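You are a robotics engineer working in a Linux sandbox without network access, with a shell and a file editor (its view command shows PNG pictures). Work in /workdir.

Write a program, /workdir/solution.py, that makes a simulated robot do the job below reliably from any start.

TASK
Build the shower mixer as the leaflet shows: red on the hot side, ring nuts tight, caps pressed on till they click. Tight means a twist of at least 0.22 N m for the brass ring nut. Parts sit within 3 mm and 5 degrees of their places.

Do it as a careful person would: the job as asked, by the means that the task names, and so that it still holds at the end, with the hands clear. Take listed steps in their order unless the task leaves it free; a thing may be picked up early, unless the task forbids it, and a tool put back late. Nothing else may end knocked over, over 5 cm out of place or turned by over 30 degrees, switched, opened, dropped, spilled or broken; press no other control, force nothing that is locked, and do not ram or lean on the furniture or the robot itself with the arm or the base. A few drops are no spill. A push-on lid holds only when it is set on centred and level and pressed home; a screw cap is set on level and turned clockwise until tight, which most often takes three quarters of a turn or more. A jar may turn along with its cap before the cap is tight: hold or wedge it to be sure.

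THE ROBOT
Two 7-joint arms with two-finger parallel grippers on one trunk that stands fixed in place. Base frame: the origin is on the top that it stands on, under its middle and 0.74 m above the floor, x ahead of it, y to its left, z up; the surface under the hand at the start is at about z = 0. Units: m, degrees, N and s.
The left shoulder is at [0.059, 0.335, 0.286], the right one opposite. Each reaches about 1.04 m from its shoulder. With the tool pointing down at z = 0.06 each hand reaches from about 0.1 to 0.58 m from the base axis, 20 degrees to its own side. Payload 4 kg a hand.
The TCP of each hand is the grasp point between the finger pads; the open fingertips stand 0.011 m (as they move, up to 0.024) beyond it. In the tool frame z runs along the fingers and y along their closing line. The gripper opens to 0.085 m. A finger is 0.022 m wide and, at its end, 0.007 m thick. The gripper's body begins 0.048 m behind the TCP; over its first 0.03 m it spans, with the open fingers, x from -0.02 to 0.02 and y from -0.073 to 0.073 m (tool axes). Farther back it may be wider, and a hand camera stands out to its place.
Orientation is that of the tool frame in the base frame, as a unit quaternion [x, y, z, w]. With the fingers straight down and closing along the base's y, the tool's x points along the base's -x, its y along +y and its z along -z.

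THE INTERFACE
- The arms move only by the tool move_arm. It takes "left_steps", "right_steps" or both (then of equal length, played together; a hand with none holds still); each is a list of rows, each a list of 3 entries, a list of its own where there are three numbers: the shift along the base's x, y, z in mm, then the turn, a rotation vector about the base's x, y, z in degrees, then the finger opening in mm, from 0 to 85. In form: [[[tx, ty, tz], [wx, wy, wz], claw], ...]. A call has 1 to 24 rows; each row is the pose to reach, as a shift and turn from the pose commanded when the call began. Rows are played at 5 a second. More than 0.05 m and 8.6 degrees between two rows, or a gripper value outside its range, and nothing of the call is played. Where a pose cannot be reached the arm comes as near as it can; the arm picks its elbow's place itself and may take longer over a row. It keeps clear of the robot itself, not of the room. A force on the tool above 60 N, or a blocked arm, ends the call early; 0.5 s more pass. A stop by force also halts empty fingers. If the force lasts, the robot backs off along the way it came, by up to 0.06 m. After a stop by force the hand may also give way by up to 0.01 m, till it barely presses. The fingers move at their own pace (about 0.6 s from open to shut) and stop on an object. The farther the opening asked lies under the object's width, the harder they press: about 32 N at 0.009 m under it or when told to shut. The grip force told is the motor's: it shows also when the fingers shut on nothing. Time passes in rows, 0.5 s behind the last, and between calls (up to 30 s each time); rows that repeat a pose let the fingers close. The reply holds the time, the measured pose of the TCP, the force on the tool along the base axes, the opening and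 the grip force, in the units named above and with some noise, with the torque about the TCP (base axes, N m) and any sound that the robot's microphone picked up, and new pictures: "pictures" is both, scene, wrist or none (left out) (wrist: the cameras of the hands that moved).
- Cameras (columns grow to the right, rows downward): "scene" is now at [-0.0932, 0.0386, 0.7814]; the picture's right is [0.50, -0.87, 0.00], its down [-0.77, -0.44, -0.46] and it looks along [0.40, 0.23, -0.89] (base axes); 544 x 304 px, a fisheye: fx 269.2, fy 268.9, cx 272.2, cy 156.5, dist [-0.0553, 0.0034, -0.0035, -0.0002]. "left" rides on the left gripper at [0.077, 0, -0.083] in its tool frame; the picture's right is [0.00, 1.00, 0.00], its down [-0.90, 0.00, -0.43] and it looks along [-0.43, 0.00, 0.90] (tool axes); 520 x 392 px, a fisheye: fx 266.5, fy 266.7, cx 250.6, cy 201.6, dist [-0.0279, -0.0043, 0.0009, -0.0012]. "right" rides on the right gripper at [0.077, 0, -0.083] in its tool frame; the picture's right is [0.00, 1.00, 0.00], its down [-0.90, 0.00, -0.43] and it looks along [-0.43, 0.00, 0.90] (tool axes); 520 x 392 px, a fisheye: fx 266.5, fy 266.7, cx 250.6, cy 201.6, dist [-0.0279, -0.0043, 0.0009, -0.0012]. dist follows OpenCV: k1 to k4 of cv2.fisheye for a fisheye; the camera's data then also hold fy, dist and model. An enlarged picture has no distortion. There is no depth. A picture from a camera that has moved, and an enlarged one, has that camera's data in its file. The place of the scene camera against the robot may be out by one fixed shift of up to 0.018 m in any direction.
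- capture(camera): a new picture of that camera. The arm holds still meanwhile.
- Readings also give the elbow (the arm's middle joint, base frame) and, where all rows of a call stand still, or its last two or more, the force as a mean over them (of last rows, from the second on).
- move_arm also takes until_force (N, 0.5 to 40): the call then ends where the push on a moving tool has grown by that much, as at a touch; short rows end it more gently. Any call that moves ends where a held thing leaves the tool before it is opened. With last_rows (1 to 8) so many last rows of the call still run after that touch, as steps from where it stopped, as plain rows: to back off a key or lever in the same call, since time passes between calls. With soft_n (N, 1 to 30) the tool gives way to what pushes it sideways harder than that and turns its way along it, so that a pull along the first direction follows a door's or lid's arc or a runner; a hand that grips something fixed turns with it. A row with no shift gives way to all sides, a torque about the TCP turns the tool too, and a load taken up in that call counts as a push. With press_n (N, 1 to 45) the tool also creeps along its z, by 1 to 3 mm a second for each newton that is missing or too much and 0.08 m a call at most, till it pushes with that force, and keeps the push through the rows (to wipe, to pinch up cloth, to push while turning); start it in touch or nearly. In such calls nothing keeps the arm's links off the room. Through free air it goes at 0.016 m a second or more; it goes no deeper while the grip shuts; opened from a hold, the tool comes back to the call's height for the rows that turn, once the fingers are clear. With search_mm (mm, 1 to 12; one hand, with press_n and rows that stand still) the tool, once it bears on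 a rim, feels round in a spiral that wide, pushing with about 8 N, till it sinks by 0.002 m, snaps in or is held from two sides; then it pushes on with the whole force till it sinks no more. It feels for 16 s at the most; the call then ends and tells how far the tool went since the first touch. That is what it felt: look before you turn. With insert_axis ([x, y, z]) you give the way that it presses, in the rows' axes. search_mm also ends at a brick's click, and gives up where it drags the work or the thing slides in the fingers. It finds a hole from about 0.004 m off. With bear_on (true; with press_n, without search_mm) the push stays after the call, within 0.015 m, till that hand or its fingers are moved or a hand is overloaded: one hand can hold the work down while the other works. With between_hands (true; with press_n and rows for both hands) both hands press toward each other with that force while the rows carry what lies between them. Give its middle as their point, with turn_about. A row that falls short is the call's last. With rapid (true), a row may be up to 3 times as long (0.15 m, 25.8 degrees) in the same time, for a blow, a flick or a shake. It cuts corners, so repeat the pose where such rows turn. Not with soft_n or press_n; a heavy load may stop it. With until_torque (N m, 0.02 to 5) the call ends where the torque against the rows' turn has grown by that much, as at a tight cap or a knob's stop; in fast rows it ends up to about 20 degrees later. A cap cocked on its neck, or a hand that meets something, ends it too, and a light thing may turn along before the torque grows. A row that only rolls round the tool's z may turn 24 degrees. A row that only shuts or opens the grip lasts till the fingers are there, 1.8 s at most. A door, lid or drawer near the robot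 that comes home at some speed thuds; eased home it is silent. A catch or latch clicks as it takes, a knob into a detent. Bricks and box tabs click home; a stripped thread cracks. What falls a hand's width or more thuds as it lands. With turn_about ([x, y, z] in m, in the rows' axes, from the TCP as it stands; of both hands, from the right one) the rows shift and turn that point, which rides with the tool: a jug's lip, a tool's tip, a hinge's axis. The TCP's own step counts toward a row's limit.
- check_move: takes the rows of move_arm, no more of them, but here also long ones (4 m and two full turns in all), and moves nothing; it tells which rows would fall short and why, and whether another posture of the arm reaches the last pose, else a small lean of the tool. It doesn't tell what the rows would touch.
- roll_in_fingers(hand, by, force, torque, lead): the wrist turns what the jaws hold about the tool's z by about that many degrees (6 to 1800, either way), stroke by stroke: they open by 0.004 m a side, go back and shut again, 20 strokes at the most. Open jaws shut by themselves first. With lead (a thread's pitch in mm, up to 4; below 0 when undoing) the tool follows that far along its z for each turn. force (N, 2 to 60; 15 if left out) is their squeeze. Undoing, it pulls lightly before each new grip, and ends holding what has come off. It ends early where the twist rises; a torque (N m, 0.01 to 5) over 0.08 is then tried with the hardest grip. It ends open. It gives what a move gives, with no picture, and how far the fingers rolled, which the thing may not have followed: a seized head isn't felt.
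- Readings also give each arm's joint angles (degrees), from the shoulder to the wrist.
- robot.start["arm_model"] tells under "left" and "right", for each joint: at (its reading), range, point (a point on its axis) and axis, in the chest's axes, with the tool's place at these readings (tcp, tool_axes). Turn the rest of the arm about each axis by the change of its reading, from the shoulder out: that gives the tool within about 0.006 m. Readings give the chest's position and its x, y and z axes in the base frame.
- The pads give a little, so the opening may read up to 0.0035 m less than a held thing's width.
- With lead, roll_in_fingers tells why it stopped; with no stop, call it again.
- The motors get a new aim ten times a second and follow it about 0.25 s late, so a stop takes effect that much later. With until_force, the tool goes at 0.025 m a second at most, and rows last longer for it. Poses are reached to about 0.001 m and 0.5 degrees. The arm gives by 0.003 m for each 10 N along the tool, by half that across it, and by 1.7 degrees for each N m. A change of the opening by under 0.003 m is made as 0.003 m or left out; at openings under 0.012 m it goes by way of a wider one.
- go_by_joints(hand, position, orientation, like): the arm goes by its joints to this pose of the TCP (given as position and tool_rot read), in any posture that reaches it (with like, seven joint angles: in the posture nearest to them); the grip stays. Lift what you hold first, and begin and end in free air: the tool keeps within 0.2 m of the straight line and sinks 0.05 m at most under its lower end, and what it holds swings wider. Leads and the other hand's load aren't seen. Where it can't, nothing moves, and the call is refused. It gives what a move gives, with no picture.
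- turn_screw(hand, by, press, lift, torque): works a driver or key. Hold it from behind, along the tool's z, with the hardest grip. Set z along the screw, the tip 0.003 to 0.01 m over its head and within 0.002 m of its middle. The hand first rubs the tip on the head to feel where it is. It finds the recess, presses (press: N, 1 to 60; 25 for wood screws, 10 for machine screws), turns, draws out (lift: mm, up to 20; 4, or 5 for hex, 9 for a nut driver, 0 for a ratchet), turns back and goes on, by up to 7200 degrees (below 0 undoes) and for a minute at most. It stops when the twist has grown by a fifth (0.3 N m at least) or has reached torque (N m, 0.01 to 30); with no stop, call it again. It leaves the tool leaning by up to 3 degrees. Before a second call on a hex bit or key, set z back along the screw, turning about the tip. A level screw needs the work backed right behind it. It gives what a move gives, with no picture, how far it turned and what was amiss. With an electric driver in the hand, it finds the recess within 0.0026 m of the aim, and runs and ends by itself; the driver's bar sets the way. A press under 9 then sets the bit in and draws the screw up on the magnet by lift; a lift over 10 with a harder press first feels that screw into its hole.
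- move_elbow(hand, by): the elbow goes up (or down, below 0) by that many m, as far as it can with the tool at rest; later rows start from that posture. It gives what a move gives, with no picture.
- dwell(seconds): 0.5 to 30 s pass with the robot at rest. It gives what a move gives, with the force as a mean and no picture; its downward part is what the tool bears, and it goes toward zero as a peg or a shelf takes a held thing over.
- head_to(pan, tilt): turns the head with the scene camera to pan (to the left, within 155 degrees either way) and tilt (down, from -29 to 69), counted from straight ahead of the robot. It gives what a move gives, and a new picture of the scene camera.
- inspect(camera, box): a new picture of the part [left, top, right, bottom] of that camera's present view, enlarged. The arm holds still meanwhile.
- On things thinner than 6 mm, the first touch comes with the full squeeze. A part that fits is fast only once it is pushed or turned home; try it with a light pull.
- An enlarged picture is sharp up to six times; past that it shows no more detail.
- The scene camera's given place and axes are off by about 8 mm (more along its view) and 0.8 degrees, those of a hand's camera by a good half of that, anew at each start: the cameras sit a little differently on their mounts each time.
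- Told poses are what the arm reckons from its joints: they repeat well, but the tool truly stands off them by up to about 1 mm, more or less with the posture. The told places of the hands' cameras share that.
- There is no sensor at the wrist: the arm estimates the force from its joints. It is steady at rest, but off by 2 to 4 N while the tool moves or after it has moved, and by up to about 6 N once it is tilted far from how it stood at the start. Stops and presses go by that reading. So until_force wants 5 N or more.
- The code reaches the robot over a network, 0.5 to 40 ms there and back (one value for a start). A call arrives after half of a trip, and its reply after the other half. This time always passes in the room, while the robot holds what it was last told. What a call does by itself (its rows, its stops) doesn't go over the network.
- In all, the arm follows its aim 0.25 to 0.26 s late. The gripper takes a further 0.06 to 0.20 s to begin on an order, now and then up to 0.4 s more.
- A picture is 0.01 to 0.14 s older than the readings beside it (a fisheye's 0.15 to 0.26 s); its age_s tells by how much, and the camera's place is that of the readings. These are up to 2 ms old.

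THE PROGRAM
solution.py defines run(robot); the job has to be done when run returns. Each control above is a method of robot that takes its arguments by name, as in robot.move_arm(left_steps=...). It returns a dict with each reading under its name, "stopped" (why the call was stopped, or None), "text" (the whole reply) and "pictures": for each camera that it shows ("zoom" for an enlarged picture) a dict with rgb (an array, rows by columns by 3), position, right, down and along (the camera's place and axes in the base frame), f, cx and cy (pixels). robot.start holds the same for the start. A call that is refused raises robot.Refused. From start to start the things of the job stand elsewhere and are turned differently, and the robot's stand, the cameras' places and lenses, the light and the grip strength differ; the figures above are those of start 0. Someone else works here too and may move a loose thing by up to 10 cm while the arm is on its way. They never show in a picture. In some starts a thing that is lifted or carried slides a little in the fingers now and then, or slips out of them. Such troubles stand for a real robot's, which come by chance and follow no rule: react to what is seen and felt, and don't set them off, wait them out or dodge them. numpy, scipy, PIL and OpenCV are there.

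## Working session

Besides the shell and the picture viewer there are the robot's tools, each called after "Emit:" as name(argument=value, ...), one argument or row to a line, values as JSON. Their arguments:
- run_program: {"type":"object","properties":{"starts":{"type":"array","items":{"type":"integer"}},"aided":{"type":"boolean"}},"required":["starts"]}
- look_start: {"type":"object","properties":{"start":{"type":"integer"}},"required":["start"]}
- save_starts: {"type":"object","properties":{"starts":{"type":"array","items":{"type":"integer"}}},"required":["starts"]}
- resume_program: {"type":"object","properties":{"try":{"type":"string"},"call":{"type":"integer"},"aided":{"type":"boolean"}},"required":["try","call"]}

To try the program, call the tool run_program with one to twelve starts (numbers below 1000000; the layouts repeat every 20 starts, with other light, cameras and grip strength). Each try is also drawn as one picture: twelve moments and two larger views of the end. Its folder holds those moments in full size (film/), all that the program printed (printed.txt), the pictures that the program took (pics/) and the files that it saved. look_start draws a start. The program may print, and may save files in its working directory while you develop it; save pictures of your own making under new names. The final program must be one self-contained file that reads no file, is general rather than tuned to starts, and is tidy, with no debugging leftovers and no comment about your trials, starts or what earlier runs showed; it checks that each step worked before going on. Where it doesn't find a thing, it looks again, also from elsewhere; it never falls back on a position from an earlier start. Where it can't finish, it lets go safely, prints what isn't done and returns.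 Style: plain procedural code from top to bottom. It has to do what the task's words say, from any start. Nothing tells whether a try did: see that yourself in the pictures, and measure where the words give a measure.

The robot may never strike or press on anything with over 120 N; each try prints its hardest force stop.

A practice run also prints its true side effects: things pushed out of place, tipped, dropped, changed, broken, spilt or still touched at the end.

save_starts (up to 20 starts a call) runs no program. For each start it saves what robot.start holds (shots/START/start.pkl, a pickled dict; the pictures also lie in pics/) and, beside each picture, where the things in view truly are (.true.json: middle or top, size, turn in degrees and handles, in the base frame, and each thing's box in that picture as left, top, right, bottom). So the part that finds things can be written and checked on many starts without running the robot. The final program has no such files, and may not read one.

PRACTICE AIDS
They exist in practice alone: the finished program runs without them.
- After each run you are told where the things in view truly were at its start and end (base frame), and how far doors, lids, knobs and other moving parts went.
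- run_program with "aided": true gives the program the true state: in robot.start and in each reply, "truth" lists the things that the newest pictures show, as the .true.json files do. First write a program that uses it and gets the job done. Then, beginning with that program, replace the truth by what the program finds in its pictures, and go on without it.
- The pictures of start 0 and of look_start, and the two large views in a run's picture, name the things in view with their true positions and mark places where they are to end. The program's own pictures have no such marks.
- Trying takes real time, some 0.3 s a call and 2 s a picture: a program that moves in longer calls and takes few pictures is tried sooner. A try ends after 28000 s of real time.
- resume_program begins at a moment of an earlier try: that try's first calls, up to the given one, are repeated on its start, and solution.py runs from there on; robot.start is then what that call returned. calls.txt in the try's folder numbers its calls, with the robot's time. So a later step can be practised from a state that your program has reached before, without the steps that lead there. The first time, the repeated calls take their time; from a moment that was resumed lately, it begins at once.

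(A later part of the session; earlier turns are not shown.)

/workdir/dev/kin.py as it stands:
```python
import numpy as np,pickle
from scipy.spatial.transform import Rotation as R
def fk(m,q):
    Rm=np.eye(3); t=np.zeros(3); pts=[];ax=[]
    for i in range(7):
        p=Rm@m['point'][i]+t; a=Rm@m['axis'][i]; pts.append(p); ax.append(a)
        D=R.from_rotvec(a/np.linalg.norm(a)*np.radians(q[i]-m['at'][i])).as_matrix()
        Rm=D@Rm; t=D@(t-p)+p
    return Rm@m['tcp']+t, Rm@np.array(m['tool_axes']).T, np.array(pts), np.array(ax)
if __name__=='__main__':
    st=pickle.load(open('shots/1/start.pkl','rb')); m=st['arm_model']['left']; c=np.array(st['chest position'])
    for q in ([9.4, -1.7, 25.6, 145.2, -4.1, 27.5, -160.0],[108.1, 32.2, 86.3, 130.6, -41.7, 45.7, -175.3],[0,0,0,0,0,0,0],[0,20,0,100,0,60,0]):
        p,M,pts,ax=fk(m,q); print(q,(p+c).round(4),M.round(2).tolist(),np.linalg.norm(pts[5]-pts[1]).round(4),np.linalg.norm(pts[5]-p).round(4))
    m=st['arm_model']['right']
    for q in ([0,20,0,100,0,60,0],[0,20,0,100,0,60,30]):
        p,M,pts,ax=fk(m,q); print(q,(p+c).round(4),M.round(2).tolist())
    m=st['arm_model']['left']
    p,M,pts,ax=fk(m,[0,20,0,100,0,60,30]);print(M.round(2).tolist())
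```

View /workdir/runs/021_start31/pics/000_scene.png

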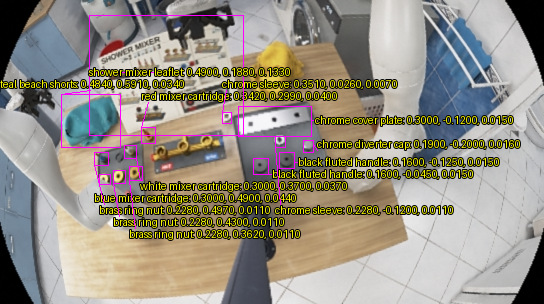

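```bash
cd /workdir && sed -n '147,332p' runs/020_start31/log.txt | cut -c1-250 | grep -v -E "^[0-9]+ view" | head -150
```

```text
# plan nut [0.2277 0.3607 0.004] ((18.93, left, 25, 255, 240.3), (18.99, left, 30, 262.5, 255.3))
# plan nut [0.2284 0.4288 0.004] ((16.97, left, 20, 277.5, 240.3), (17.15, left, 15, 262.5, 435.3))
# plan nut [0.2283 0.4964 0.004] ((16.88, left, 15, 270, 435.3), (17.03, left, 20, 270, 240.3))
100 move l t187.9 p[260.3 94.1 190.5] hd-51.9 ln-0.8 rl-0.5 F[-0.5 0.5 -1.2] T[-0.11 0.04 0.01] w53.5 g0.1 j[15 14 -41 119 11 52 -10] e0.69  
101 move l t193.0 p[228.0 499.4 189.9] hd-90.2 ln15.0 rl0.1 F[0.6 -0.6 -0.7] T[-0.11 0.14 -0.17] w53.5 g0.0 j[-68 10 -13 123 -8 60 149] e0.70  
# sight nut [228 496.4 3.522] [-0.216 -0.03128 -0.4775] 0.7558
103 move l t194.8 p[228.4 499.2 51.2] hd-90.2 ln15.1 rl0.0 F[-1.0 0.4 -1.4] T[-0.16 -0.07 -0.02] w53.5 g0.1 j[-65 31 -12 133 -6 29 150] e0.65  
# sight nut [228.2 497.3 3.52] [0.2103 0.9354 -0.002981] 0.812
105 move l t196.6 p[228.6 500.0 30.7] hd-90.2 ln15.0 rl0.1 F[-0.7 -0.7 -0.5] T[-0.08 -0.04 0.02] w53.5 g0.0 j[-65 34 -12 134 -5 25 150] e0.63 {'until_force': 7} 
106 move l t197.9 p[228.8 500.0 30.6] hd-89.8 ln15.0 rl0.1 F[-0.9 -0.7 -0.4] T[-0.06 -0.07 0.06] w42.8 g35.5 j[-65 34 -12 134 -5 25 150] e0.63  
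107 move l t199.8 p[228.4 500.3 190.8] hd-89.8 ln15.0 rl0.1 F[-0.3 -0.4 -1.6] T[0.07 0.11 0.08] w42.8 g36.0 j[-69 10 -14 122 -7 60 149] e0.70  
108 move l t206.0 p[274.3 217.4 189.4] hd66.0 ln14.9 rl0.3 F[0.5 -0.1 -2.4] T[0.09 0.1 -0.02] w42.8 g35.9 j[60 4 16 130 16 53 -120] e0.71  
109 move l t207.2 p[251.1 212.7 189.6] hd75.4 ln15.0 rl0.3 F[0.4 1.0 0.1] T[-0.18 0.13 0.01] w42.8 g35.9 j[62 4 14 130 14 56 -132] e0.71  
110 move l t208.3 p[251.3 212.7 159.8] hd75.5 ln14.8 rl-0.1 F[-0.6 0.4 -1.3] T[-0.16 0.13 0.11] w42.8 g35.9 j[61 8 15 133 14 48 -132] e0.70  
# held nut [-1.246 0.5257 -0.6646] [-0.2334 0.05148 0] 0.7572
# target [0.6255 -1.282 0.02297] 0.6805
112 move l t209.6 p[259.9 241.5 150.3] hd75.4 ln15.1 rl0.1 F[-0.7 0.3 -0.3] T[-0.03 0.0 0.05] w42.8 g36.9 j[58 8 17 136 16 44 -128] e0.70  
113 move l t214.0 p[259.3 241.9 79.7] hd75.4 ln15.3 rl0.4 F[-0.2 -1.3 1.0] T[0.18 0.0 -0.01] w42.8 g36.0 j[58 22 20 142 16 25 -129] e0.68 {'until_force': 7} >> stopped in row 19 (left hand): TOUCH
# foot [260 243.2 52.94]
114 move l t215.1 p[259.3 241.9 79.6] hd75.4 ln15.3 rl0.4 F[0.0 -1.1 0.7] T[0.17 0.05 0.01] w55.3 g0.0 j[58 22 20 142 16 25 -129] e0.68  
115 move l t216.4 p[259.6 241.5 170.7] hd75.4 ln14.7 rl0.2 F[0.0 0.5 -1.0] T[-0.07 0.04 0.02] w55.3 g0.0 j[59 5 19 134 15 50 -127] e0.70  
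# check [0.9247 -0.839 5.771] [-0.03105 0.1866 0] 0.7068
# plan nut [0.2606 0.2431 0.05377] ((26.55, right, 0, 127.8, 435.3), (inf, left, 0, 0, 0))
117 move l t217.3 p[259.7 241.4 190.3] hd75.4 ln14.7 rl0.2 F[-0.1 0.6 -0.9] T[-0.11 0.08 0.11] w55.3 g0.1 j[60 2 18 132 15 54 -126] e0.71  
118 move l t221.0 p[319.3 605.3 346.0] hd20.1 ln-0.3 rl-0.3 F[0.6 -1.2 -1.4] T[0.17 0.18 -0.17] w55.3 g0.0 j[74 -28 92 90 28 89 -2] e0.66  
119 move l t222.8 p[319.3 605.0 346.3] hd20.2 ln-0.3 rl-0.2 F[-0.1 1.0 -0.1] T[-0.17 0.06 -0.01] w55.3 g0.0 j[85 -14 123 90 11 83 17] e0.70 {'by': 0.3} >> left hand out of reach approached as far as the arm can: row 1
120 move r t228.1 p[277.9 -21.4 238.8] hd102.2 ln-0.2 rl0.0 F[0.1 -0.6 0.4] T[-0.03 -0.03 -0.09] w53.2 g0.0 j[108 27 77 106 -28 70 80] e0.66  
121 move r t232.2 p[261.4 243.0 191.1] hd127.6 ln-0.0 rl-0.3 F[0.3 0.6 -0.1] T[-0.25 0.02 -0.03] w53.2 g0.1 j[93 53 55 60 -41 84 80] e0.54  
122 move r t233.9 p[261.6 243.0 191.0] hd127.6 ln-0.0 rl-0.3 F[-0.5 0.9 -1.3] T[-0.18 -0.07 -0.13] w53.2 g0.1 j[82 47 26 59 -20 78 68] e0.57 {'by': 0.3} >> right hand out of reach approached as far as the arm can: row 1
# sight nut [260.1 244.3 53.06] [-0.4666 1.185 -0.714] 0.7983
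124 move r t235.5 p[259.6 244.3 99.4] hd127.6 ln0.4 rl0.3 F[1.0 0.8 -0.7] T[-0.26 0.12 0.0] w53.2 g0.0 j[82 52 23 66 -21 66 70] e0.54  
# sight nut [260.3 244.6 52.97] [0.2031 0.2471 -0.09182] 0.696
126 move r t237.3 p[260.1 244.3 77.8] hd128.0 ln0.0 rl0.3 F[0.2 -0.1 0.5] T[-0.07 0.04 0.04] w53.2 g0.1 j[82 54 24 67 -22 63 71] e0.53 {'until_force': 7} 
127 move r t238.7 p[260.3 244.6 78.1] hd127.9 ln0.1 rl0.2 F[0.7 1.0 0.3] T[-0.06 0.01 0.03] w42.5 g36.4 j[82 54 24 67 -22 63 71] e0.53  
128 roll r t304.2 p[260.0 245.3 71.8] hd-122.4 ln0.3 rl-0.2 F[1.3 0.0 1.1] T[-0.03 0.26 0.01] w64.0 g0.0 j[87 57 36 68 -33 66 -173] e0.52 {'by': 1200 'lead': 1.6 'torque': 0.45 'force': 20} >> fingers rolled: 970.0 | strokes: 6
129 roll r t330.1 p[260.4 244.8 71.3] hd-17.5 ln-0.2 rl0.1 F[0.4 0.6 0.9] T[-0.15 0.05 -0.2] w62.0 g0.1 j[76 53 10 67 -10 60 -82] e0.54 {'by': 1200 'lead': 1.6 'torque': 0.45 'force': 20} >> fingers rolled: 114.0 | strokes: 3 | stopped: the twist at 
130 move r t331.2 p[260.3 244.8 71.2] hd-17.5 ln-0.2 rl0.1 F[0.3 0.6 0.9] T[-0.14 0.05 -0.2] w74.0 g0.0 j[76 53 10 67 -10 60 -82] e0.54  
131 move r t332.5 p[260.7 244.2 170.1] hd-17.6 ln-0.2 rl0.1 F[0.6 -0.5 -0.8] T[-0.03 0.06 -0.07] w74.0 g0.0 j[76 47 11 61 -9 73 -83] e0.57  
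# check [-0.4259 -0.6588 -0.4224] [0.1612 0.0125 0] 0.782
# CHECKPOINT s4 132
# plan nut [0.2277 0.3607 0.004] ((23.5, left, 25, 255, 435.3), (26.28, left, 30, 262.5, 247.8))
# plan nut [0.2284 0.4288 0.004] ((17.32, left, 15, 262.5, 435.3), (19.34, left, 20, 277.5, 435.3))
133 move r t333.9 p[260.4 244.2 189.7] hd-17.6 ln-0.2 rl0.1 F[1.1 0.0 -0.7] T[0.0 0.09 -0.08] w74.0 g0.2 j[75 46 11 59 -8 76 -83] e0.58  
134 move r t339.4 p[308.3 -457.9 319.2] hd-20.0 ln-0.1 rl-0.1 F[-0.3 0.7 -0.6] T[-0.31 0.09 -0.1] w74.0 g0.1 j[25 -7 47 109 5 76 1] e0.70  
135 move r t341.5 p[319.2 -604.9 346.0] hd-20.1 ln-0.2 rl0.2 F[-0.2 0.7 -0.5] T[-0.16 0.13 0.0] w74.0 g0.0 j[3 14 64 90 -13 84 42] e0.69  
136 move r t342.8 p[319.2 -604.9 346.3] hd-20.1 ln-0.2 rl0.1 F[0.7 -0.1 -0.5] T[-0.04 0.23 -0.01] w74.0 g0.0 j[-6 11 51 90 -9 83 37] e0.70 {'by': 0.3} >> right hand out of reach approached as far as the arm can: row 1
137 move l t347.9 p[228.4 430.8 190.0] hd-97.8 ln15.1 rl0.2 F[0.0 0.6 -0.5] T[-0.31 0.05 -0.03] w52.0 g0.1 j[60 -26 86 132 16 60 112] e0.67  
138 move l t349.7 p[228.8 430.9 189.9] hd-97.7 ln15.1 rl0.1 F[0.9 0.6 -2.1] T[-0.23 0.25 -0.07] w52.0 g0.1 j[62 -9 103 132 -2 58 140] e0.70 {'by': 0.3} >> left hand out of reach approached as far as the arm can: row 1
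# sight nut [227.8 429.5 3.737] [-0.5877 0.7357 -0.2635] 0.7488
140 move l t351.6 p[228.2 432.1 52.1] hd-97.7 ln15.1 rl0.2 F[-0.6 0.3 -0.6] T[-0.15 0.03 0.02] w52.0 g0.1 j[99 -34 139 143 30 25 112] e0.64  
# sight nut [228 430.1 4.024] [0.1862 0.5585 0.2879] 0.8229
142 move l t353.4 p[227.9 433.1 30.8] hd-97.7 ln15.1 rl0.2 F[1.0 1.0 0.6] T[-0.33 -0.02 0.08] w52.0 g0.1 j[104 -38 145 143 35 20 109] e0.62 {'until_force': 7} 
143 move l t354.5 p[227.8 433.1 30.8] hd-97.1 ln15.1 rl0.2 F[0.3 0.4 0.8] T[-0.29 0.05 -0.07] w42.5 g35.8 j[104 -38 145 143 34 20 109] e0.62  
144 move l t356.4 p[228.1 433.0 189.7] hd-97.1 ln15.1 rl0.2 F[-0.3 -0.3 -1.8] T[-0.12 0.03 -0.06] w42.5 g35.7 j[60 -10 102 132 0 58 138] e0.70  
145 move l t362.3 p[297.3 187.4 190.1] hd36.8 ln14.9 rl0.0 F[0.3 1.3 -0.6] T[-0.17 0.12 0.02] w42.5 g35.9 j[164 -6 116 131 28 48 -104] e0.70  
146 move l t364.3 p[254.3 141.0 190.8] hd73.7 ln14.9 rl0.3 F[1.3 0.7 -1.6] T[0.0 0.23 -0.03] w42.5 g36.1 j[176 -34 95 122 41 76 -175] e0.64  >> left hand out of reach approached as far as the arm can: row 7 (row 7: joint 1 7 at its end (1 is at the s
147 move l t365.1 p[254.3 141.1 190.8] hd73.6 ln14.9 rl0.3 F[1.3 0.7 -1.4] T[0.0 0.23 -0.02] w42.5 g35.5 j[176 -34 95 122 41 76 -175] e0.64 {'by': 0.3} >> left hand out of reach approached as far as the arm can: row 1
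148 move l t365.8 p[253.2 140.7 190.5] hd74.6 ln14.6 rl0.2 F[-0.2 1.2 -1.8] T[0.02 -0.04 0.11] w42.5 g35.7 j[175 -34 95 122 41 76 -176] e0.64  >> left hand out of reach approached as far as the arm can: row 1 (row 1: joint 1 7 at its end (1 is at the
149 move l t366.6 p[253.6 140.5 191.4] hd74.6 ln14.6 rl0.2 F[0.0 1.0 -1.5] T[0.03 0.08 0.11] w42.5 g36.1 j[175 -34 95 122 40 76 -176] e0.64 {'by': 0.3} >> left hand out of reach approached as far as the arm can: row 1
150 move l t367.3 p[253.5 140.5 191.4] hd74.6 ln14.6 rl0.2 F[-0.1 1.1 -1.8] T[0.01 0.05 0.09] w42.5 g35.9 j[175 -34 95 122 40 76 -176] e0.64  >> left hand out of reach approached as far as the arm can: row 1 (row 1: joint 1 7 at its end (1 is at the 
151 move l t368.1 p[253.5 140.5 191.4] hd74.6 ln14.6 rl0.2 F[0.0 1.0 -1.7] T[0.04 0.05 0.09] w42.5 g36.1 j[175 -34 95 122 40 76 -176] e0.64 {'by': 0.3} >> left hand out of reach approached as far as the arm can: row 1
152 move l t373.4 p[312.6 386.4 189.7] hd-65.7 ln15.1 rl0.4 F[0.4 -1.3 -1.5] T[0.02 0.06 0.09] w42.5 g36.0 j[106 -81 46 131 53 100 -4] e0.35  
153 move l t375.6 p[228.0 433.4 189.8] hd-97.4 ln15.0 rl-0.0 F[0.8 -0.4 -2.0] T[-0.15 0.14 0.01] w42.5 g35.8 j[91 -82 46 131 42 103 40] e0.35  
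154 move l t378.7 p[227.9 432.3 189.6] hd-97.3 ln15.1 rl-0.0 F[-0.6 -0.5 -2.1] T[0.0 0.02 -0.14] w42.5 g35.5 j[61 -31 83 132 20 61 105] e0.65 {'by': 0.3} 
155 move l t380.4 p[227.9 433.1 55.4] hd-97.5 ln15.0 rl0.3 F[-0.4 1.5 -0.7] T[-0.28 0.16 -0.02] w42.5 g35.8 j[89 -42 121 143 47 34 90] e0.60  
156 move l t382.6 p[228.2 432.7 30.6] hd-97.5 ln15.1 rl0.3 F[-0.4 0.2 -0.2] T[-0.25 0.06 0.04] w42.5 g35.8 j[94 -44 130 144 54 28 86] e0.59 {'until_force': 7} >> stopped in row 8 (left hand): TOUCH
157 move l t383.7 p[228.3 433.7 30.6] hd-97.5 ln15.1 rl0.3 F[0.1 -0.5 -0.8] T[-0.08 0.1 0.06] w54.8 g0.1 j[94 -44 130 143 54 28 86] e0.59  
158 move l t385.5 p[228.7 433.2 169.9] hd-97.5 ln15.0 rl0.3 F[-0.6 0.2 -2.1] T[-0.21 -0.03 0.0] w54.8 g0.0 j[65 -32 88 134 22 57 105] e0.65  
159 move l t386.3 p[228.9 433.4 190.6] hd-97.5 ln15.0 rl0.2 F[-1.3 0.8 -0.1] T[-0.36 -0.15 -0.13] w54.8 g0.0 j[61 -30 84 131 19 61 107] e0.65  
160 move l t390.8 p[239.1 430.1 348.7] hd0.0 ln-8.0 rl0.1 F[0.5 0.9 -1.1] T[-0.12 0.09 -0.06] w54.8 g0.0 j[20 -13 34 108 9 90 13] e0.70  
161 move l t391.6 p[239.0 430.1 348.7] hd-0.1 ln-8.0 rl0.1 F[0.8 0.7 -1.1] T[-0.1 0.14 -0.07] w54.8 g0.0 j[20 -13 34 108 9 90 13] e0.70 {'by': 0.3} >> left hand out of reach approached as far as the arm can: row 1
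# scan br.nut[229, 361, 4]1.28 br.nut[228, 429, 4]1.28 bl.index [163, 464, 4]0.99 re.index [163, 394, 4]0.93 pl.plate[301, -121, 11]1.29 pl.sleeve[229, -121, 4]1.20 pl.sleeve[350, 25, 0]1.14 pl.handle[160, -46, 4]1.12 pl.divert[192, -201, 4]0.95 pl.h
# plan nut [0.2289 0.3614 0.004] ((34.72, left, 30, 262.5, 187.8), (35.48, left, 25, 255, 187.8))
# plan nut [0.2281 0.4294 0.004] ((30.24, left, 20, 277.5, 180.3), (30.37, right, 35, 135, 180.3))
163 move l t397.1 p[228.4 432.7 189.8] hd-82.4 ln19.8 rl-0.1 F[0.1 0.3 0.0] T[-0.1 0.11 0.11] w54.8 g0.0 j[56 -32 86 132 15 59 100] e0.65  
164 move l t399.2 p[227.7 432.6 189.5] hd-82.4 ln19.8 rl-0.1 F[-0.7 -0.3 -1.3] T[-0.07 0.1 0.01] w54.8 g0.1 j[62 -10 112 132 -6 58 136] e0.70 {'by': 0.3} >> left hand out of reach approached as far as the arm can: row 1
# sight nut [227.1 429.8 3.474] [-0.9837 0.43 -0.5265] 0.7473
166 move l t401.1 p[226.7 433.7 52.5] hd-82.9 ln20.1 rl-0.1 F[-0.4 -1.3 -1.0] T[-0.12 0.08 0.02] w54.8 g0.1 j[92 -36 140 142 19 25 115] e0.63  
# sight nut [227.6 430.4 3.771] [0.546 0.5359 0.2973] 0.8074
168 move l t402.9 p[227.1 434.4 31.5] hd-82.4 ln20.1 rl-0.1 F[-0.5 -0.7 0.0] T[-0.15 0.0 0.06] w54.8 g0.1 j[96 -40 145 142 23 20 113] e0.61 {'until_force': 7} 
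169 move l t404.0 p[227.1 434.5 31.5] hd-82.4 ln20.1 rl-0.1 F[-0.6 -0.7 0.0] T[-0.13 0.0 0.06] w42.5 g35.7 j[96 -40 145 142 23 20 113] e0.61  
170 move l t405.9 p[227.3 433.6 190.6] hd-82.4 ln20.1 rl-0.2 F[-0.7 1.0 -2.9] T[-0.32 -0.04 -0.08] w42.5 g35.5 j[61 -11 110 132 -6 58 135] e0.70  
171 move l t411.0 p[293.9 169.7 190.1] hd-179.4 ln20.3 rl-0.2 F[-0.3 1.3 0.4] T[-0.36 -0.16 0.14] w42.5 g35.8 j[156 -34 112 113 18 70 126] e0.64  
172 move l t412.7 p[293.9 169.5 190.1] hd-179.8 ln20.2 rl-0.3 F[-0.1 1.4 0.3] T[-0.3 0.13 0.14] w42.5 g35.9 j[171 -23 139 112 5 68 145] e0.68 {'by': 0.3} >> left hand out of reach approached as far as the arm can: row 1
173 move l t413.8 p[294.0 169.1 145.8] hd-179.4 ln20.0 rl-0.1 F[-0.2 1.6 0.3] T[-0.34 -0.03 0.16] w42.5 g35.6 j[169 -30 134 116 12 60 138] e0.65  
# held nut [-1.123 -0.331 -0.691] [-0.0756 -0.276 0] 0.7506
# target [1.113 -0.02335 0.01673] 0.6627
175 move l t415.0 p[265.0 169.7 137.0] hd-179.7 ln20.5 rl0.2 F[0.6 0.9 -0.4] T[-0.3 0.16 0.18] w42.5 g35.6 j[165 -32 126 121 15 57 132] e0.65  
176 move l t418.6 p[264.9 169.7 80.7] hd-179.6 ln20.6 rl0.2 F[0.0 0.5 1.2] T[-0.24 -0.01 0.16] w42.5 g35.3 j[168 -40 129 125 24 48 124] e0.61 {'until_force': 7} >> stopped in row 15 (left hand): TOUCH
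# foot [261.8 169.3 53.26]
177 move l t419.9 p[264.4 168.9 80.6] hd-179.6 ln20.6 rl0.2 F[-0.4 0.1 0.8] T[-0.21 -0.02 0.12] w54.8 g0.1 j[168 -40 129 125 24 48 124] e0.61  
178 move l t421.2 p[264.1 169.2 169.7] hd-179.6 ln20.4 rl0.2 F[-0.8 1.0 0.1] T[-0.26 0.15 0.02] w54.8 g0.1 j[159 -30 118 119 14 63 130] e0.65  
# check [0.5275 0.7342 4.319] [0.1159 -0.1473 0] 0.8131
# plan nut [0.2605 0.1697 0.05232] ((14.14, right, 0, 412.8, 435.3), (24.22, left, 0, 315.3, 300.3))
180 move l t422.1 p[263.9 169.5 190.1] hd-179.4 ln20.5 rl0.1 F[-0.4 1.5 -0.1] T[-0.45 -0.07 0.1] w54.8 g0.1 j[156 -28 115 117 12 66 131] e0.66  
181 move l t427.4 p[362.4 447.8 297.4] hd-39.6 ln6.3 rl-0.2 F[-0.6 -1.8 -1.4] T[0.03 0.01 -0.07] w54.8 g0.0 j[100 -1 130 108 -6 69 72] e0.71  
182 move l t430.8 p[319.3 604.8 346.4] hd19.8 ln-0.2 rl0.2 F[-0.5 -0.6 -1.1] T[-0.04 -0.01 -0.12] w54.8 g0.1 j[96 -11 139 90 7 82 22] e0.70  
183 move r t436.8 p[271.1 34.5 216.9] hd51.8 ln-0.0 rl0.0 F[0.7 0.0 -1.2] T[-0.02 0.04 -0.09] w53.2 g0.2 j[56 21 -5 99 2 61 -10] e0.68  
184 move r t439.7 p[260.7 169.8 190.7] hd53.0 ln-0.0 rl0.0 F[0.2 0.6 -0.1] T[-0.22 -0.01 -0.1] w53.2 g0.0 j[65 37 -5 77 4 67 -18] e0.62  
# sight nut [259.9 169.4 52.89] [-0.6463 -0.3038 0.5689] 0.7343
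186 move r t441.3 p[259.4 169.5 98.9] hd52.7 ln-0.0 rl0.0 F[1.3 0.6 -0.2] T[-0.13 0.22 -0.04] w53.2 g0.1 j[65 43 -5 84 4 54 -19] e0.59  
# sight nut [259.9 168.4 52.75] [-0.008108 -1.022 -0.1402] 0.686
188 move r t443.1 p[259.8 168.1 77.9] hd52.6 ln-0.1 rl0.1 F[-0.4 0.5 0.3] T[-0.2 -0.01 0.11] w53.2 g0.0 j[65 45 -5 85 4 51 -19] e0.59 {'until_force': 7} 
189 move r t444.4 p[259.1 168.7 78.1] hd52.6 ln-0.1 rl0.2 F[-1.3 2.7 1.2] T[-0.23 0.09 0.1] w42.8 g36.0 j[65 44 -5 85 4 51 -19] e0.59  
190 roll r t507.8 p[260.1 170.1 75.0] hd-127.9 ln-0.6 rl-0.1 F[-0.4 0.0 -0.7] T[-0.06 0.03 -0.12] w64.5 g0.0 j[89 49 38 87 -34 56 -170] e0.56 {'by': 1200 'lead': 1.6 'torque': 0.45 'force': 20} >> fingers rolled: 900.0 | strokes: 6
191 roll r t544.2 p[260.3 169.8 73.4] hd23.3 ln0.2 rl0.3 F[1.3 -0.8 0.3] T[-0.01 0.14 -0.1] w64.0 g0.0 j[67 45 -2 85 2 50 -46] e0.58 {'by': 1200 'lead': 1.6 'torque': 0.45 'force': 20} >> fingers rolled: 192.0 | strokes: 4 | stopped: the twist at the
192 move r t545.5 p[260.3 169.8 73.4] hd23.3 ln0.2 rl0.3 F[1.2 -0.8 0.2] T[-0.01 0.12 -0.11] w76.0 g0.1 j[67 45 -2 85 2 50 -46] e0.58  
193 move r t546.8 p[260.2 169.8 170.9] hd23.3 ln0.2 rl0.4 F[0.4 -0.2 0.1] T[-0.03 0.14 -0.2] w76.0 g0.2 j[66 37 -3 79 2 63 -46] e0.62  
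# check [-1.275 -1.248 -0.1151] [-0.06256 0.1711 0] 0.7271
# CHECKPOINT s5 194
# plan nut [0.2289 0.3614 0.004] ((22.33, left, 25, 255, 255.3), (23.15, left, 30, 262.5, 255.3))
195 move r t548.0 p[260.1 170.1 190.1] hd23.3 ln0.2 rl0.4 F[0.4 0.1 0.7] T[-0.11 0.11 -0.12] w76.0 g0.0 j[66 36 -3 77 2 66 -46] e0.62  
196 move r t553.3 p[309.0 -471.2 318.5] hd-14.7 ln-0.1 rl0.1 F[0.6 0.8 0.1] T[-0.19 0.24 0.0] w76.0 g0.1 j[8 -4 35 108 2 76 12] e0.71  
197 move r t555.4 p[319.4 -605.4 345.9] hd-20.1 ln-0.1 rl-0.2 F[1.0 0.7 0.6] T[-0.22 0.31 -0.07] w76.0 g0.1 j[-6 11 51 90 -9 82 37] e0.70  
198 move l t560.5 p[230.5 366.0 190.3] hd-105.2 ln24.7 rl0.2 F[0.4 0.4 -1.2] T[-0.18 0.15 0.05] w54.8 g0.1 j[83 -11 118 133 -7 61 144] e0.70  
# sight nut [227.6 362.6 3.663] [-1.213 1.201 -0.3369] 0.7499
200 move l t562.4 p[228.8 366.3 52.3] hd-105.1 ln24.9 rl-0.0 F[-0.5 0.2 -0.4] T[-0.21 0.04 0.04] w54.8 g0.1 j[108 -38 142 142 16 27 125] e0.62  
# sight nut [228.1 362.5 3.948] [0.4704 -0.1032 0.2853] 0.7619
202 move l t564.1 p[229.1 366.9 32.1] hd-105.1 ln24.9 rl-0.0 F[-0.4 0.1 -0.4] T[-0.23 0.04 0.07] w54.8 g0.0 j[111 -42 146 143 19 23 124] e0.60 {'until_force': 7} 
203 move l t565.3 p[229.1 367.0 32.1] hd-105.1 ln24.9 rl-0.0 F[-0.8 0.3 -0.5] T[-0.24 0.0 0.08] w41.5 g35.7 j[111 -42 146 143 19 23 124] e0.60  
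204 move l t567.2 p[229.0 366.9 189.9] hd-105.0 ln25.0 rl-0.1 F[-1.6 -0.9 -2.7] T[-0.21 -0.19 0.06] w41.5 g35.4 j[81 -12 116 133 -6 61 142] e0.70  
205 move l t569.9 p[269.5 127.4 189.5] hd-104.7 ln25.1 rl-0.1 F[-0.7 1.3 -0.7] T[-0.36 -0.08 0.14] w41.5 g35.5 j[133 -12 111 134 -21 41 99] e0.70  
206 move l t571.4 p[269.5 127.6 189.6] hd-104.8 ln25.2 rl-0.1 F[-0.2 0.6 -1.3] T[-0.26 0.12 0.0] w41.5 g35.8 j[148 -8 130 133 -28 44 109] e0.70 {'by': 0.3} >> left hand out of reach approached as far as the arm can: row 1
207 move l t572.3 p[269.1 127.6 161.0] hd-104.8 ln24.5 rl0.1 F[-1.2 0.7 -0.7] T[-0.26 -0.16 0.13] w41.5 g36.3 j[153 -13 133 136 -26 36 107] e0.70  
# held nut [-0.1924 0.04704 0.2334] [0.0636 -0.3922 0] 0.7663
# target [0.4091 -0.03512 0.001302] 0.7782
209 move l t573.5 p[261.8 98.7 152.1] hd-104.8 ln25.2 rl-0.1 F[-1.2 0.9 -1.3] T[-0.28 -0.15 0.13] w41.5 g35.2 j[159 -16 132 137 -26 30 101] e0.69  
210 move l t577.8 p[261.8 98.3 82.9] hd-104.8 ln25.0 rl-0.1 F[-1.2 0.6 -0.3] T[-0.25 -0.29 0.13] w41.5 g36.3 j[167 -32 136 142 -18 10 98] e0.64 {'until_force': 7} >> stopped in row 19 (left hand): TOUCH
# foot [260.5 93.92 54.46]
211 move l t578.9 p[261.6 98.4 82.9] hd-104.8 ln25.0 rl-0.1 F[-0.5 1.0 -0.5] T[-0.35 -0.17 0.08] w54.0 g0.0 j[167 -32 136 142 -18 10 98] e0.64  
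212 move l t580.2 p[261.7 99.2 169.8] hd-104.8 ln24.9 rl0.0 F[-0.9 0.5 -2.5] T[-0.36 -0.06 0.09] w54.0 g0.0 j[153 -14 125 135 -24 34 98] e0.70  
# check [-0.0595 0.1731 4.231] [0.2409 0.1481 0] 0.7925
# plan nut [0.2603 0.09416 0.05223] ((23.71, left, 0, 285.3, 285.3), (27.73, right, 0, 97.78, 435.3))
214 move l t581.1 p[261.9 99.2 189.4] hd-104.8 ln25.0 rl-0.1 F[-1.1 -0.1 -0.5] T[-0.04 -0.09 0.0] w54.0 g0.2 j[148 -10 122 133 -26 40 99] e0.70  
215 move l t583.6 p[260.4 94.4 190.3] hd-74.6 ln0.1 rl0.1 F[0.6 0.0 -0.8] T[-0.06 0.08 -0.01] w54.0 g0.1 j[176 -15 119 122 17 52 9] e0.69  
216 move l t584.4 p[260.5 94.5 190.4] hd-74.7 ln0.1 rl0.1 F[0.7 -0.1 -0.7] T[-0.05 0.09 0.01] w54.0 g0.1 j[176 -15 120 122 17 52 9] e0.69 {'by': 0.3} >> left hand out of reach approached as far as the arm can: row 1
# sight nut [260 93.85 52.78] [-0.3401 -0.3146 0.5468] 0.7623
218 move l t586.3 p[260.6 93.5 99.0] hd-74.6 ln0.2 rl0.1 F[-0.5 0.0 -0.3] T[-0.13 0.04 0.03] w54.0 g0.0 j[175 -52 97 130 62 62 -42] e0.55  
# sight nut [260.1 94.47 53.12] [0.1713 0.6234 0.3418] 0.771
220 move l t587.5 p[261.4 93.0 94.3] hd-74.3 ln0.4 rl0.2 F[-1.0 0.5 -0.7] T[-0.12 -0.17 -0.06] w54.0 g0.1 j[176 -58 92 131 66 69 -47] e0.51 {'until_force': 7} >> left hand out of reach approached as far as the arm can: row 2 (row 2: joint 1 at its en
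221 move l t588.8 p[261.4 93.1 94.3] hd-74.3 ln0.4 rl0.2 F[-1.0 0.7 -0.5] T[-0.13 -0.17 -0.06] w66.0 g0.1 j[175 -58 92 131 66 69 -47] e0.51  
222 move l t590.1 p[261.9 93.9 170.4] hd-74.3 ln0.5 rl0.3 F[0.4 0.5 -1.3] T[-0.26 0.17 0.03] w66.0 g0.1 j[170 -52 80 124 54 76 -39] e0.55  
# check [-0.02267 0.5722 4.987] [0.001272 0.1066 0] 0.7609
# plan nut [0.2603 0.09456 0.05299] ((27, right, 0, 97.78, 435.3), (37.51, left, 0, 225.3, 240.3))
224 move l t591.0 p[261.5 94.4 190.2] hd-74.3 ln0.4 rl0.2 F[-0.8 -0.4 -0.9] T[-0.06 -0.07 -0.07] w66.0 g0.0 j[169 -51 78 122 51 78 -37] e0.56  
225 move l t596.1 p[318.9 605.1 345.5] hd19.8 ln-0.2 rl-0.2 F[-0.1 -0.5 -0.6] T[0.05 -0.03 0.03] w66.0 g0.0 j[79 -46 71 91 44 103 -23] e0.58  
226 move l t598.6 p[319.1 604.6 345.7] hd19.8 ln-0.0 rl-0.1 F[0.7 -0.3 -0.7] T[0.08 0.21 0.03] w66.0 g0.1 j[85 -13 123 91 11 82 18] e0.70 {'by': 0.3} >> left hand out of reach approached as far as the arm can: row 1
227 move r t604.7 p[271.9 -26.5 217.7] hd86.9 ln0.1 rl-0.4 F[0.6 -0.5 -0.8] T[-0.1 -0.12 -0.09] w53.2 g0.0 j[53 14 -3 108 1 58 31] e0.69  
228 move r t606.8 p[260.5 94.5 189.8] hd97.9 ln-0.0 rl0.0 F[1.0 -0.7 0.1] T[0.05 0.0 -0.01] w53.2 g0.0 j[60 28 -7 92 4 60 30] e0.66  
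# sight nut [260.5 93.41 53.08] [0.2035 -1.147 0.09067] 0.7556
```

```bash
cd /workdir && sed -n '480,560p' runs/020_start31/log.txt | cut -c1-330 | grep -v -E "^[0-9]+ view" | head -48; grep -n -i "go_by" -r runs/*/calls.txt | head
```

```text
# scan re.index [163, 394, 4]0.92 bl.index [163, 464, 4]0.86 pl.divert[192, -201, 4]0.95
# plan index cap [0.1629 0.3941 0.004] ((inf, left, 0, 0, 330.3), (inf, left, 5, 0, 292.8))
337 move l t851.8 p[173.2 394.4 348.7] hd0.2 ln-7.9 rl-0.1 F[0.3 0.2 -0.6] T[-0.18 0.09 0.18] w66.0 g0.2 j[139 21 174 115 2 92 36] e0.68  
338 move l t852.6 p[173.2 394.4 348.7] hd0.2 ln-7.9 rl-0.1 F[0.4 0.2 -0.7] T[-0.18 0.11 0.18] w66.0 g0.1 j[139 21 174 115 2 92 36] e0.68 {'by': 0.3} >> left hand out of reach approached as far as the arm can: row 1
# scan re.index [163, 394, 4]0.92 bl.index [163, 464, 4]0.91 pl.divert[192, -201, 4]0.95
# plan index cap [0.1631 0.3941 0.004] ((36.04, left, 40, 292.5, 405.3), (inf, left, 0, 0, 330.3))
340 move l t857.8 p[159.7 402.4 189.4] hd-67.3 ln39.8 rl0.1 F[0.4 -0.6 -1.0] T[-0.03 0.06 -0.09] w29.3 g0.0 j[72 -13 159 137 -13 68 162] e0.70  
# sight index cap [160.9 394 4.228] [-2.266 -0.1261 0.2285] 0.856
342 move l t859.6 p[157.7 402.7 52.0] hd-67.5 ln39.8 rl0.2 F[-2.3 0.5 -0.3] T[-0.24 -0.29 0.11] w29.3 g0.0 j[67 -47 149 144 8 31 143] e0.58  
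# sight index cap [162.1 394.5 3.62] [1.204 0.4614 -0.6081] 0.8623
344 move l t861.5 p[158.1 403.5 31.9] hd-67.8 ln39.8 rl0.1 F[-2.2 -1.2 0.3] T[0.08 -0.17 0.3] w29.3 g0.0 j[69 -51 151 143 10 27 142] e0.55 {'until_force': 7} 
345 move l t862.8 p[158.0 403.5 31.9] hd-67.8 ln39.8 rl0.1 F[-2.2 -1.1 0.4] T[0.06 -0.16 0.28] w18.7 g35.8 j[69 -51 151 143 10 27 142] e0.55  
346 move l t864.7 p[158.4 403.0 190.5] hd-67.7 ln39.7 rl0.0 F[-1.4 -0.5 -2.0] T[-0.22 0.03 0.02] w18.7 g35.5 j[49 -18 130 137 -8 65 151] e0.69  
347 move l t870.0 p[216.8 435.4 189.8] hd-49.2 ln39.7 rl0.2 F[-2.5 -1.0 -1.8] T[-0.11 -0.35 0.13] w18.7 g35.5 j[50 -18 130 137 -20 58 142] e0.69  
348 move l t875.4 p[278.1 502.4 190.9] hd-24.5 ln39.7 rl-0.1 F[-1.3 -1.8 -1.4] T[0.14 -0.2 0.15] w18.7 g35.5 j[54 -17 131 137 -36 47 131] e0.69  
349 move l t880.7 p[319.3 591.1 190.3] hd3.3 ln39.7 rl0.3 F[-1.3 -1.7 -1.7] T[0.3 -0.33 0.1] w18.7 g35.8 j[59 -17 131 137 -57 29 121] e0.69  
350 move l t886.0 p[404.1 592.1 190.3] hd17.7 ln39.6 rl-0.0 F[-1.2 -1.4 -2.1] T[0.33 -0.19 0.05] w18.7 g35.7 j[82 -17 130 137 -103 9 136] e0.69  
351 move l t890.3 p[446.5 109.1 191.2] hd-33.9 ln39.7 rl-0.9 F[-1.1 -0.5 -1.2] T[-0.03 0.04 0.11] w18.7 g35.7 j[177 -13 153 138 -158 9 170] e0.70  >> left hand out of reach approached as far as the arm can: row 18 (row 18: joint 1 7 at its end (1 is at the shoulder); short by 0.03 m and 2.0 degrees)
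352 move l t891.2 p[448.6 112.2 193.5] hd-32.3 ln39.4 rl-1.2 F[-1.6 -1.8 -2.1] T[0.16 -0.19 0.14] w18.7 g35.4 j[176 -12 152 137 -161 7 172] e0.70  >> left hand out of reach approached as far as the arm can: row 2 (row 2: joint 1 7 at its end (1 is at the shoulder); short by 0.004 m and 6.0 degrees)
353 move l t892.0 p[448.9 113.6 194.3] hd-31.5 ln39.4 rl-1.4 F[-1.5 -1.5 -2.3] T[0.13 -0.27 -0.12] w18.7 g36.0 j[176 -12 152 137 -164 7 174] e0.70  >> left hand out of reach approached as far as the arm can: row 1 (row 1: joint 1 7 at its end (1 is at the shoulder); short by 0.002 m and 3.0 degrees)
354 move l t897.0 p[223.7 415.3 190.0] hd-56.7 ln39.9 rl-0.1 F[-1.6 -0.1 -1.1] T[-0.12 -0.24 0.03] w18.7 g35.7 j[88 -108 17 136 -142 -109 175] e0.16  >> left hand out of reach approached as far as the arm can: row 22 (row 22: the arm would meet the robot's body; short by 0.009 m and 1.0 degrees)
355 move l t897.8 p[223.0 414.6 190.1] hd-57.0 ln39.9 rl-0.2 F[-1.6 0.0 -1.1] T[-0.1 -0.22 0.0] w18.7 g36.1 j[88 -108 17 136 -142 -109 175] e0.16 {'by': 0.3} >> left hand out of reach approached as far as the arm can: row 1
356 move l t898.5 p[223.0 414.6 190.1] hd-57.0 ln39.9 rl-0.2 F[-1.5 -0.1 -1.0] T[-0.08 -0.2 -0.01] w18.7 g35.7 j[88 -108 17 136 -142 -109 175] e0.16  >> left hand out of reach approached as far as the arm can: row 1 (row 1: the arm would meet the robot's body; short by 0.033 m and 5.0 degrees)
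357 move l t899.3 p[223.0 414.6 190.1] hd-57.0 ln39.9 rl-0.2 F[-1.6 -0.1 -1.1] T[-0.06 -0.21 0.01] w18.7 g35.6 j[88 -108 17 136 -142 -109 175] e0.16 {'by': 0.3} >> left hand out of reach approached as far as the arm can: row 1
358 move l t900.0 p[223.0 414.6 190.1] hd-57.0 ln39.9 rl-0.2 F[-1.6 0.2 -1.1] T[-0.11 -0.22 -0.01] w18.7 g36.0 j[88 -108 17 136 -142 -109 175] e0.16  >> left hand out of reach approached as far as the arm can: row 1 (row 1: the arm would meet the robot's body; short by 0.033 m and 5.0 degrees)
359 move l t900.8 p[223.0 414.6 190.1] hd-57.0 ln39.9 rl-0.2 F[-1.7 0.0 -1.0] T[-0.07 -0.25 0.0] w18.7 g35.7 j[88 -108 17 136 -142 -109 175] e0.16 {'by': 0.3} >> left hand out of reach approached as far as the arm can: row 1
360 move l t904.5 p[172.7 394.0 348.5] hd-0.2 ln-8.0 rl-0.2 F[-0.3 1.4 -0.5] T[-0.19 0.0 -0.02] w18.7 g36.0 j[81 -46 35 116 -161 -108 130] e0.58  
361 move l t906.8 p[172.9 394.2 348.3] hd-0.2 ln-8.0 rl-0.2 F[-0.6 0.2 -0.7] T[-0.09 -0.07 -0.22] w18.7 g36.2 j[40 -29 32 116 -167 -97 168] e0.66 {'by': 0.3} >> left hand out of reach approached as far as the arm can: row 1
# scan bl.index [163, 464, 4]0.96 pl.divert[192, -201, 4]0.95
363 move l t909.3 p[251.1 439.7 348.1] hd0.4 ln-7.9 rl0.1 F[-0.1 -0.1 0.0] T[0.02 -0.03 0.0] w18.7 g35.6 j[68 -30 57 108 -157 -98 164] e0.65  
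364 move l t910.5 p[251.9 439.4 348.7] hd0.4 ln-7.9 rl0.1 F[-0.8 1.4 -0.3] T[-0.26 0.02 -0.06] w18.7 g36.5 j[59 -24 57 107 -161 -94 174] e0.67 {'by': 0.3} >> left hand out of reach approached as far as the arm can: row 1
# tray small tray [0.2332 0.4279 0.011] 91.21 (0.6227, 0.3885)
# scan bl.index [163, 464, 4]1.03 pl.divert[192, -201, 4]0.95
366 move l t915.1 p[250.5 168.7 348.0] hd-0.5 ln-8.1 rl-0.1 F[-1.1 1.2 0.1] T[-0.21 -0.2 -0.11] w18.7 g35.7 j[108 -12 61 104 -175 -87 132] e0.70  
367 move l t915.9 p[250.6 168.7 348.0] hd-0.5 ln-8.1 rl-0.1 F[-1.2 1.1 -0.2] T[-0.19 -0.21 -0.1] w18.7 g36.0 j[108 -12 61 104 -176 -87 132] e0.70 {'by': 0.3} >> left hand out of reach approached as far as the arm can: row 1
# scan bl.index [163, 464, 4]1.03 pl.divert[192, -201, 4]0.95
369 move l t919.5 p[251.6 22.8 349.5] hd-3.6 ln-7.9 rl-0.5 F[0.5 1.4 -0.6] T[-0.29 0.07 0.09] w18.7 g35.4 j[175 -33 87 89 -155 -92 96] e0.64  >> left hand out of reach approached as far as the arm can: row 6 (row 6: joint 1 at its end (1 is at the shoulder); short by 0.033 m and 1.0 degrees)
370 move l t920.7 p[252.0 23.2 349.2] hd-3.6 ln-7.8 rl-0.5 F[0.4 0.7 -0.6] T[-0.1 0.17 0.06] w18.7 g35.5 j[175 -26 97 90 -162 -89 105] e0.67 {'by': 0.3} >> left hand out of reach approached as far as the arm can: row 1
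371 move l t921.4 p[253.0 19.4 350.3] hd-3.6 ln-7.8 rl-0.7 F[0.4 1.9 -0.3] T[-0.41 0.17 -0.03] w18.7 g35.6 j[176 -30 91 89 -158 -91 100] e0.65  >> left hand out of reach approached as far as the arm can: row 1 (row 1: joint 1 at its end (1 is at the shoulder); short by 0.018 m and 0.0 degrees)
372 move l t922.3 p[253.1 19.6 350.2] hd-3.6 ln-7.8 rl-0.7 F[0.5 1.3 -0.6] T[-0.26 0.1 0.02] w18.7 g36.3 j[176 -28 94 89 -159 -90 102] e0.66 {'by': 0.3} >> left hand out of reach approached as far as the arm can: row 1
373 move l t923.1 p[253.6 18.6 350.9] hd-3.6 ln-7.9 rl-1.2 F[-0.3 1.1 0.5] T[-0.25 0.11 -0.03] w18.7 g35.7 j[175 -29 93 89 -159 -90 102] e0.66  >> left hand out of reach approached as far as the arm can: row 1 (row 1: joint 1 at its end (1 is at the shoulder); short by 0.019 m and 0.0 degrees)
374 move l t923.9 p[253.5 18.6 351.0] hd-3.6 ln-7.9 rl-1.2 F[-0.4 1.2 0.1] T[-0.28 0.09 -0.04] w18.7 g35.5 j[175 -29 93 89 -159 -90 102] e0.66 {'by': 0.3} >> left hand out of reach approached as far as the arm can: row 1
# tray large tray [0.227 -0.1262 0.011] 91.27 (0.5251, 0.8165)
# scan pl.divert[190, -204, 4]1.06 bl.index [163, 464, 4]1.03
376 move l t929.5 p[243.4 449.4 348.1] hd70.1 ln-7.6 rl0.1 F[0.3 0.1 -0.1] T[-0.04 0.22 -0.05] w18.7 g36.1 j[76 -48 49 108 -152 -104 80] e0.57  
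377 move l t932.1 p[243.6 449.4 347.9] hd70.1 ln-7.6 rl0.1 F[0.2 0.0 -0.7] T[0.01 0.14 -0.03] w18.7 g35.4 j[32 -18 52 108 -172 -88 127] e0.69 {'by': 0.3} >> left hand out of reach approached as far as the arm can: row 1
# tray small tray [0.2286 0.43 0.011] 90.13 (0.6725, 0.3127)
# scan bl.index [163, 465, 4]0.96 pl.short [300, 491, 4]0.80 pl.divert[190, -204, 4]1.06
```

```bash
cd /workdir && python3 - <<'E'
import json,glob,numpy as np
S={'l':np.array([0.059,0.335])}
for k in range(20):
    fs=glob.glob(f'shots/{k}/**/*.true.json',recursive=True)
    T={}
    for f in fs:
        d=json.load(open(f))
        d=d if isinstance(d,list) else d.get('things',d)
        for t in d:
            p=t.get('middle') or t.get('top')
            T[(t['name'],round(p[0],2),round(p[1],2))]=p
    near=sorted((round(float(np.hypot(p[0]-0.059,p[1]-0.335)),3),n[0].replace('mixer ','').replace('chrome ','')[:12],round(p[0],2),round(p[1],2)) for n,p in T.items())
    print(k,[x for x in near if x[0]<0.25])
E
```

```text
Traceback (most recent call last):
  File "<stdin>", line 11, in <module>
TypeError: 'NoneType' object is not subscriptable
```

```bash
cd /workdir && cat > dev/t4.py <<'E'
import sys; sys.path.insert(0,'dev')
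from kin import *
from scipy.spatial.transform import Rotation
st=pickle.load(open('shots/1/start.pkl','rb')); c=np.array(st['chest position'])
SHOULDER = {"left": np.array([0.059, 0.335, 0.286]), "right": np.array([0.059, -0.335, 0.286])}
A,B,W=0.4208,0.3143,0.3095
def pose_of(hand,q):
    side=np.sign(SHOULDER[hand][1])
    upper=Rotation.from_euler('ZYZ',[-side*q[0],q[1],side*q[2]],degrees=True)
    fore=upper*Rotation.from_euler('Y',q[3],degrees=True)
    tool=fore*Rotation.from_euler('ZYZ',[side*q[4],q[5],180+side*q[6]],degrees=True)
    return SHOULDER[hand]+upper.apply([0,0,A])+fore.apply([0,0,B])+tool.apply([0,0,W]),tool.as_matrix()
rng=np.random.default_rng(0)
for hand in SHOULDER:
    m=st['arm_model'][hand]
    for q in ([0,20,0,100,0,60,0],[30,20,0,100,0,60,0],[0,20,30,100,0,60,0],[0,20,0,100,30,60,0],[0,20,0,100,0,60,30]):
        p,M,pts,ax=fk(m,q); p2,M2=pose_of(hand,q)
        print(hand,q,((p+c-p2)*1000).round(1),Rotation.from_matrix(M2.T@M).as_rotvec(degrees=True).round(1))
E
python3 dev/t4.py; cat dev/ck.py
```

```text
left [0, 20, 0, 100, 0, 60, 0] [ 1.  -6.1 -0.2] [ 0. -0. -0.]
left [30, 20, 0, 100, 0, 60, 0] [ 0.4 -6.  -0.2] [ 0. -0. -0.]
left [0, 20, 30, 100, 0, 60, 0] [ 7.1 -4.4 -2.5] [ 0. -0. -0.]
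left [0, 20, 0, 100, 30, 60, 0] [ 0.9 -6.1 -0.4] [ 0. -0. -0.]
left [0, 20, 0, 100, 0, 60, 30] [ 1.  -6.2 -0.2] [ 0. -0. -0.]
right [0, 20, 0, 100, 0, 60, 0] [ 0.9  6.4 -0.2] [-0.  0. -0.]
right [30, 20, 0, 100, 0, 60, 0] [ 0.3  6.2 -0.2] [-0.  0. -0.]
right [0, 20, 30, 100, 0, 60, 0] [ 7.   4.6 -2.4] [-0. -0. -0.]
right [0, 20, 0, 100, 30, 60, 0] [ 0.8  6.3 -0.3] [-0. -0. -0.]
right [0, 20, 0, 100, 0, 60, 30] [ 0.9  6.3 -0.2] [-0. -0. -0.]
import sys,pickle,base64,zlib
c=pickle.load(open(f'/workdir/runs/{sys.argv[1]}/log.pkl','rb'))['ck'][sys.argv[2]]
open('/workdir/dev/blob.py','w').write(f"import base64,zlib\nBLOB=zlib.decompress(base64.b64decode({base64.b64encode(zlib.compress(c))!r}))\n")
s=pickle.loads(c); print('ncall',s['ncall'],'clock',s.get('clock'))
L=[l.split() for l in open(f'/workdir/runs/{sys.argv[1]}/calls.txt')]
print([' '.join(l) for l in L if abs(float(l[1])-s.get('clock',0))<0.3])
```

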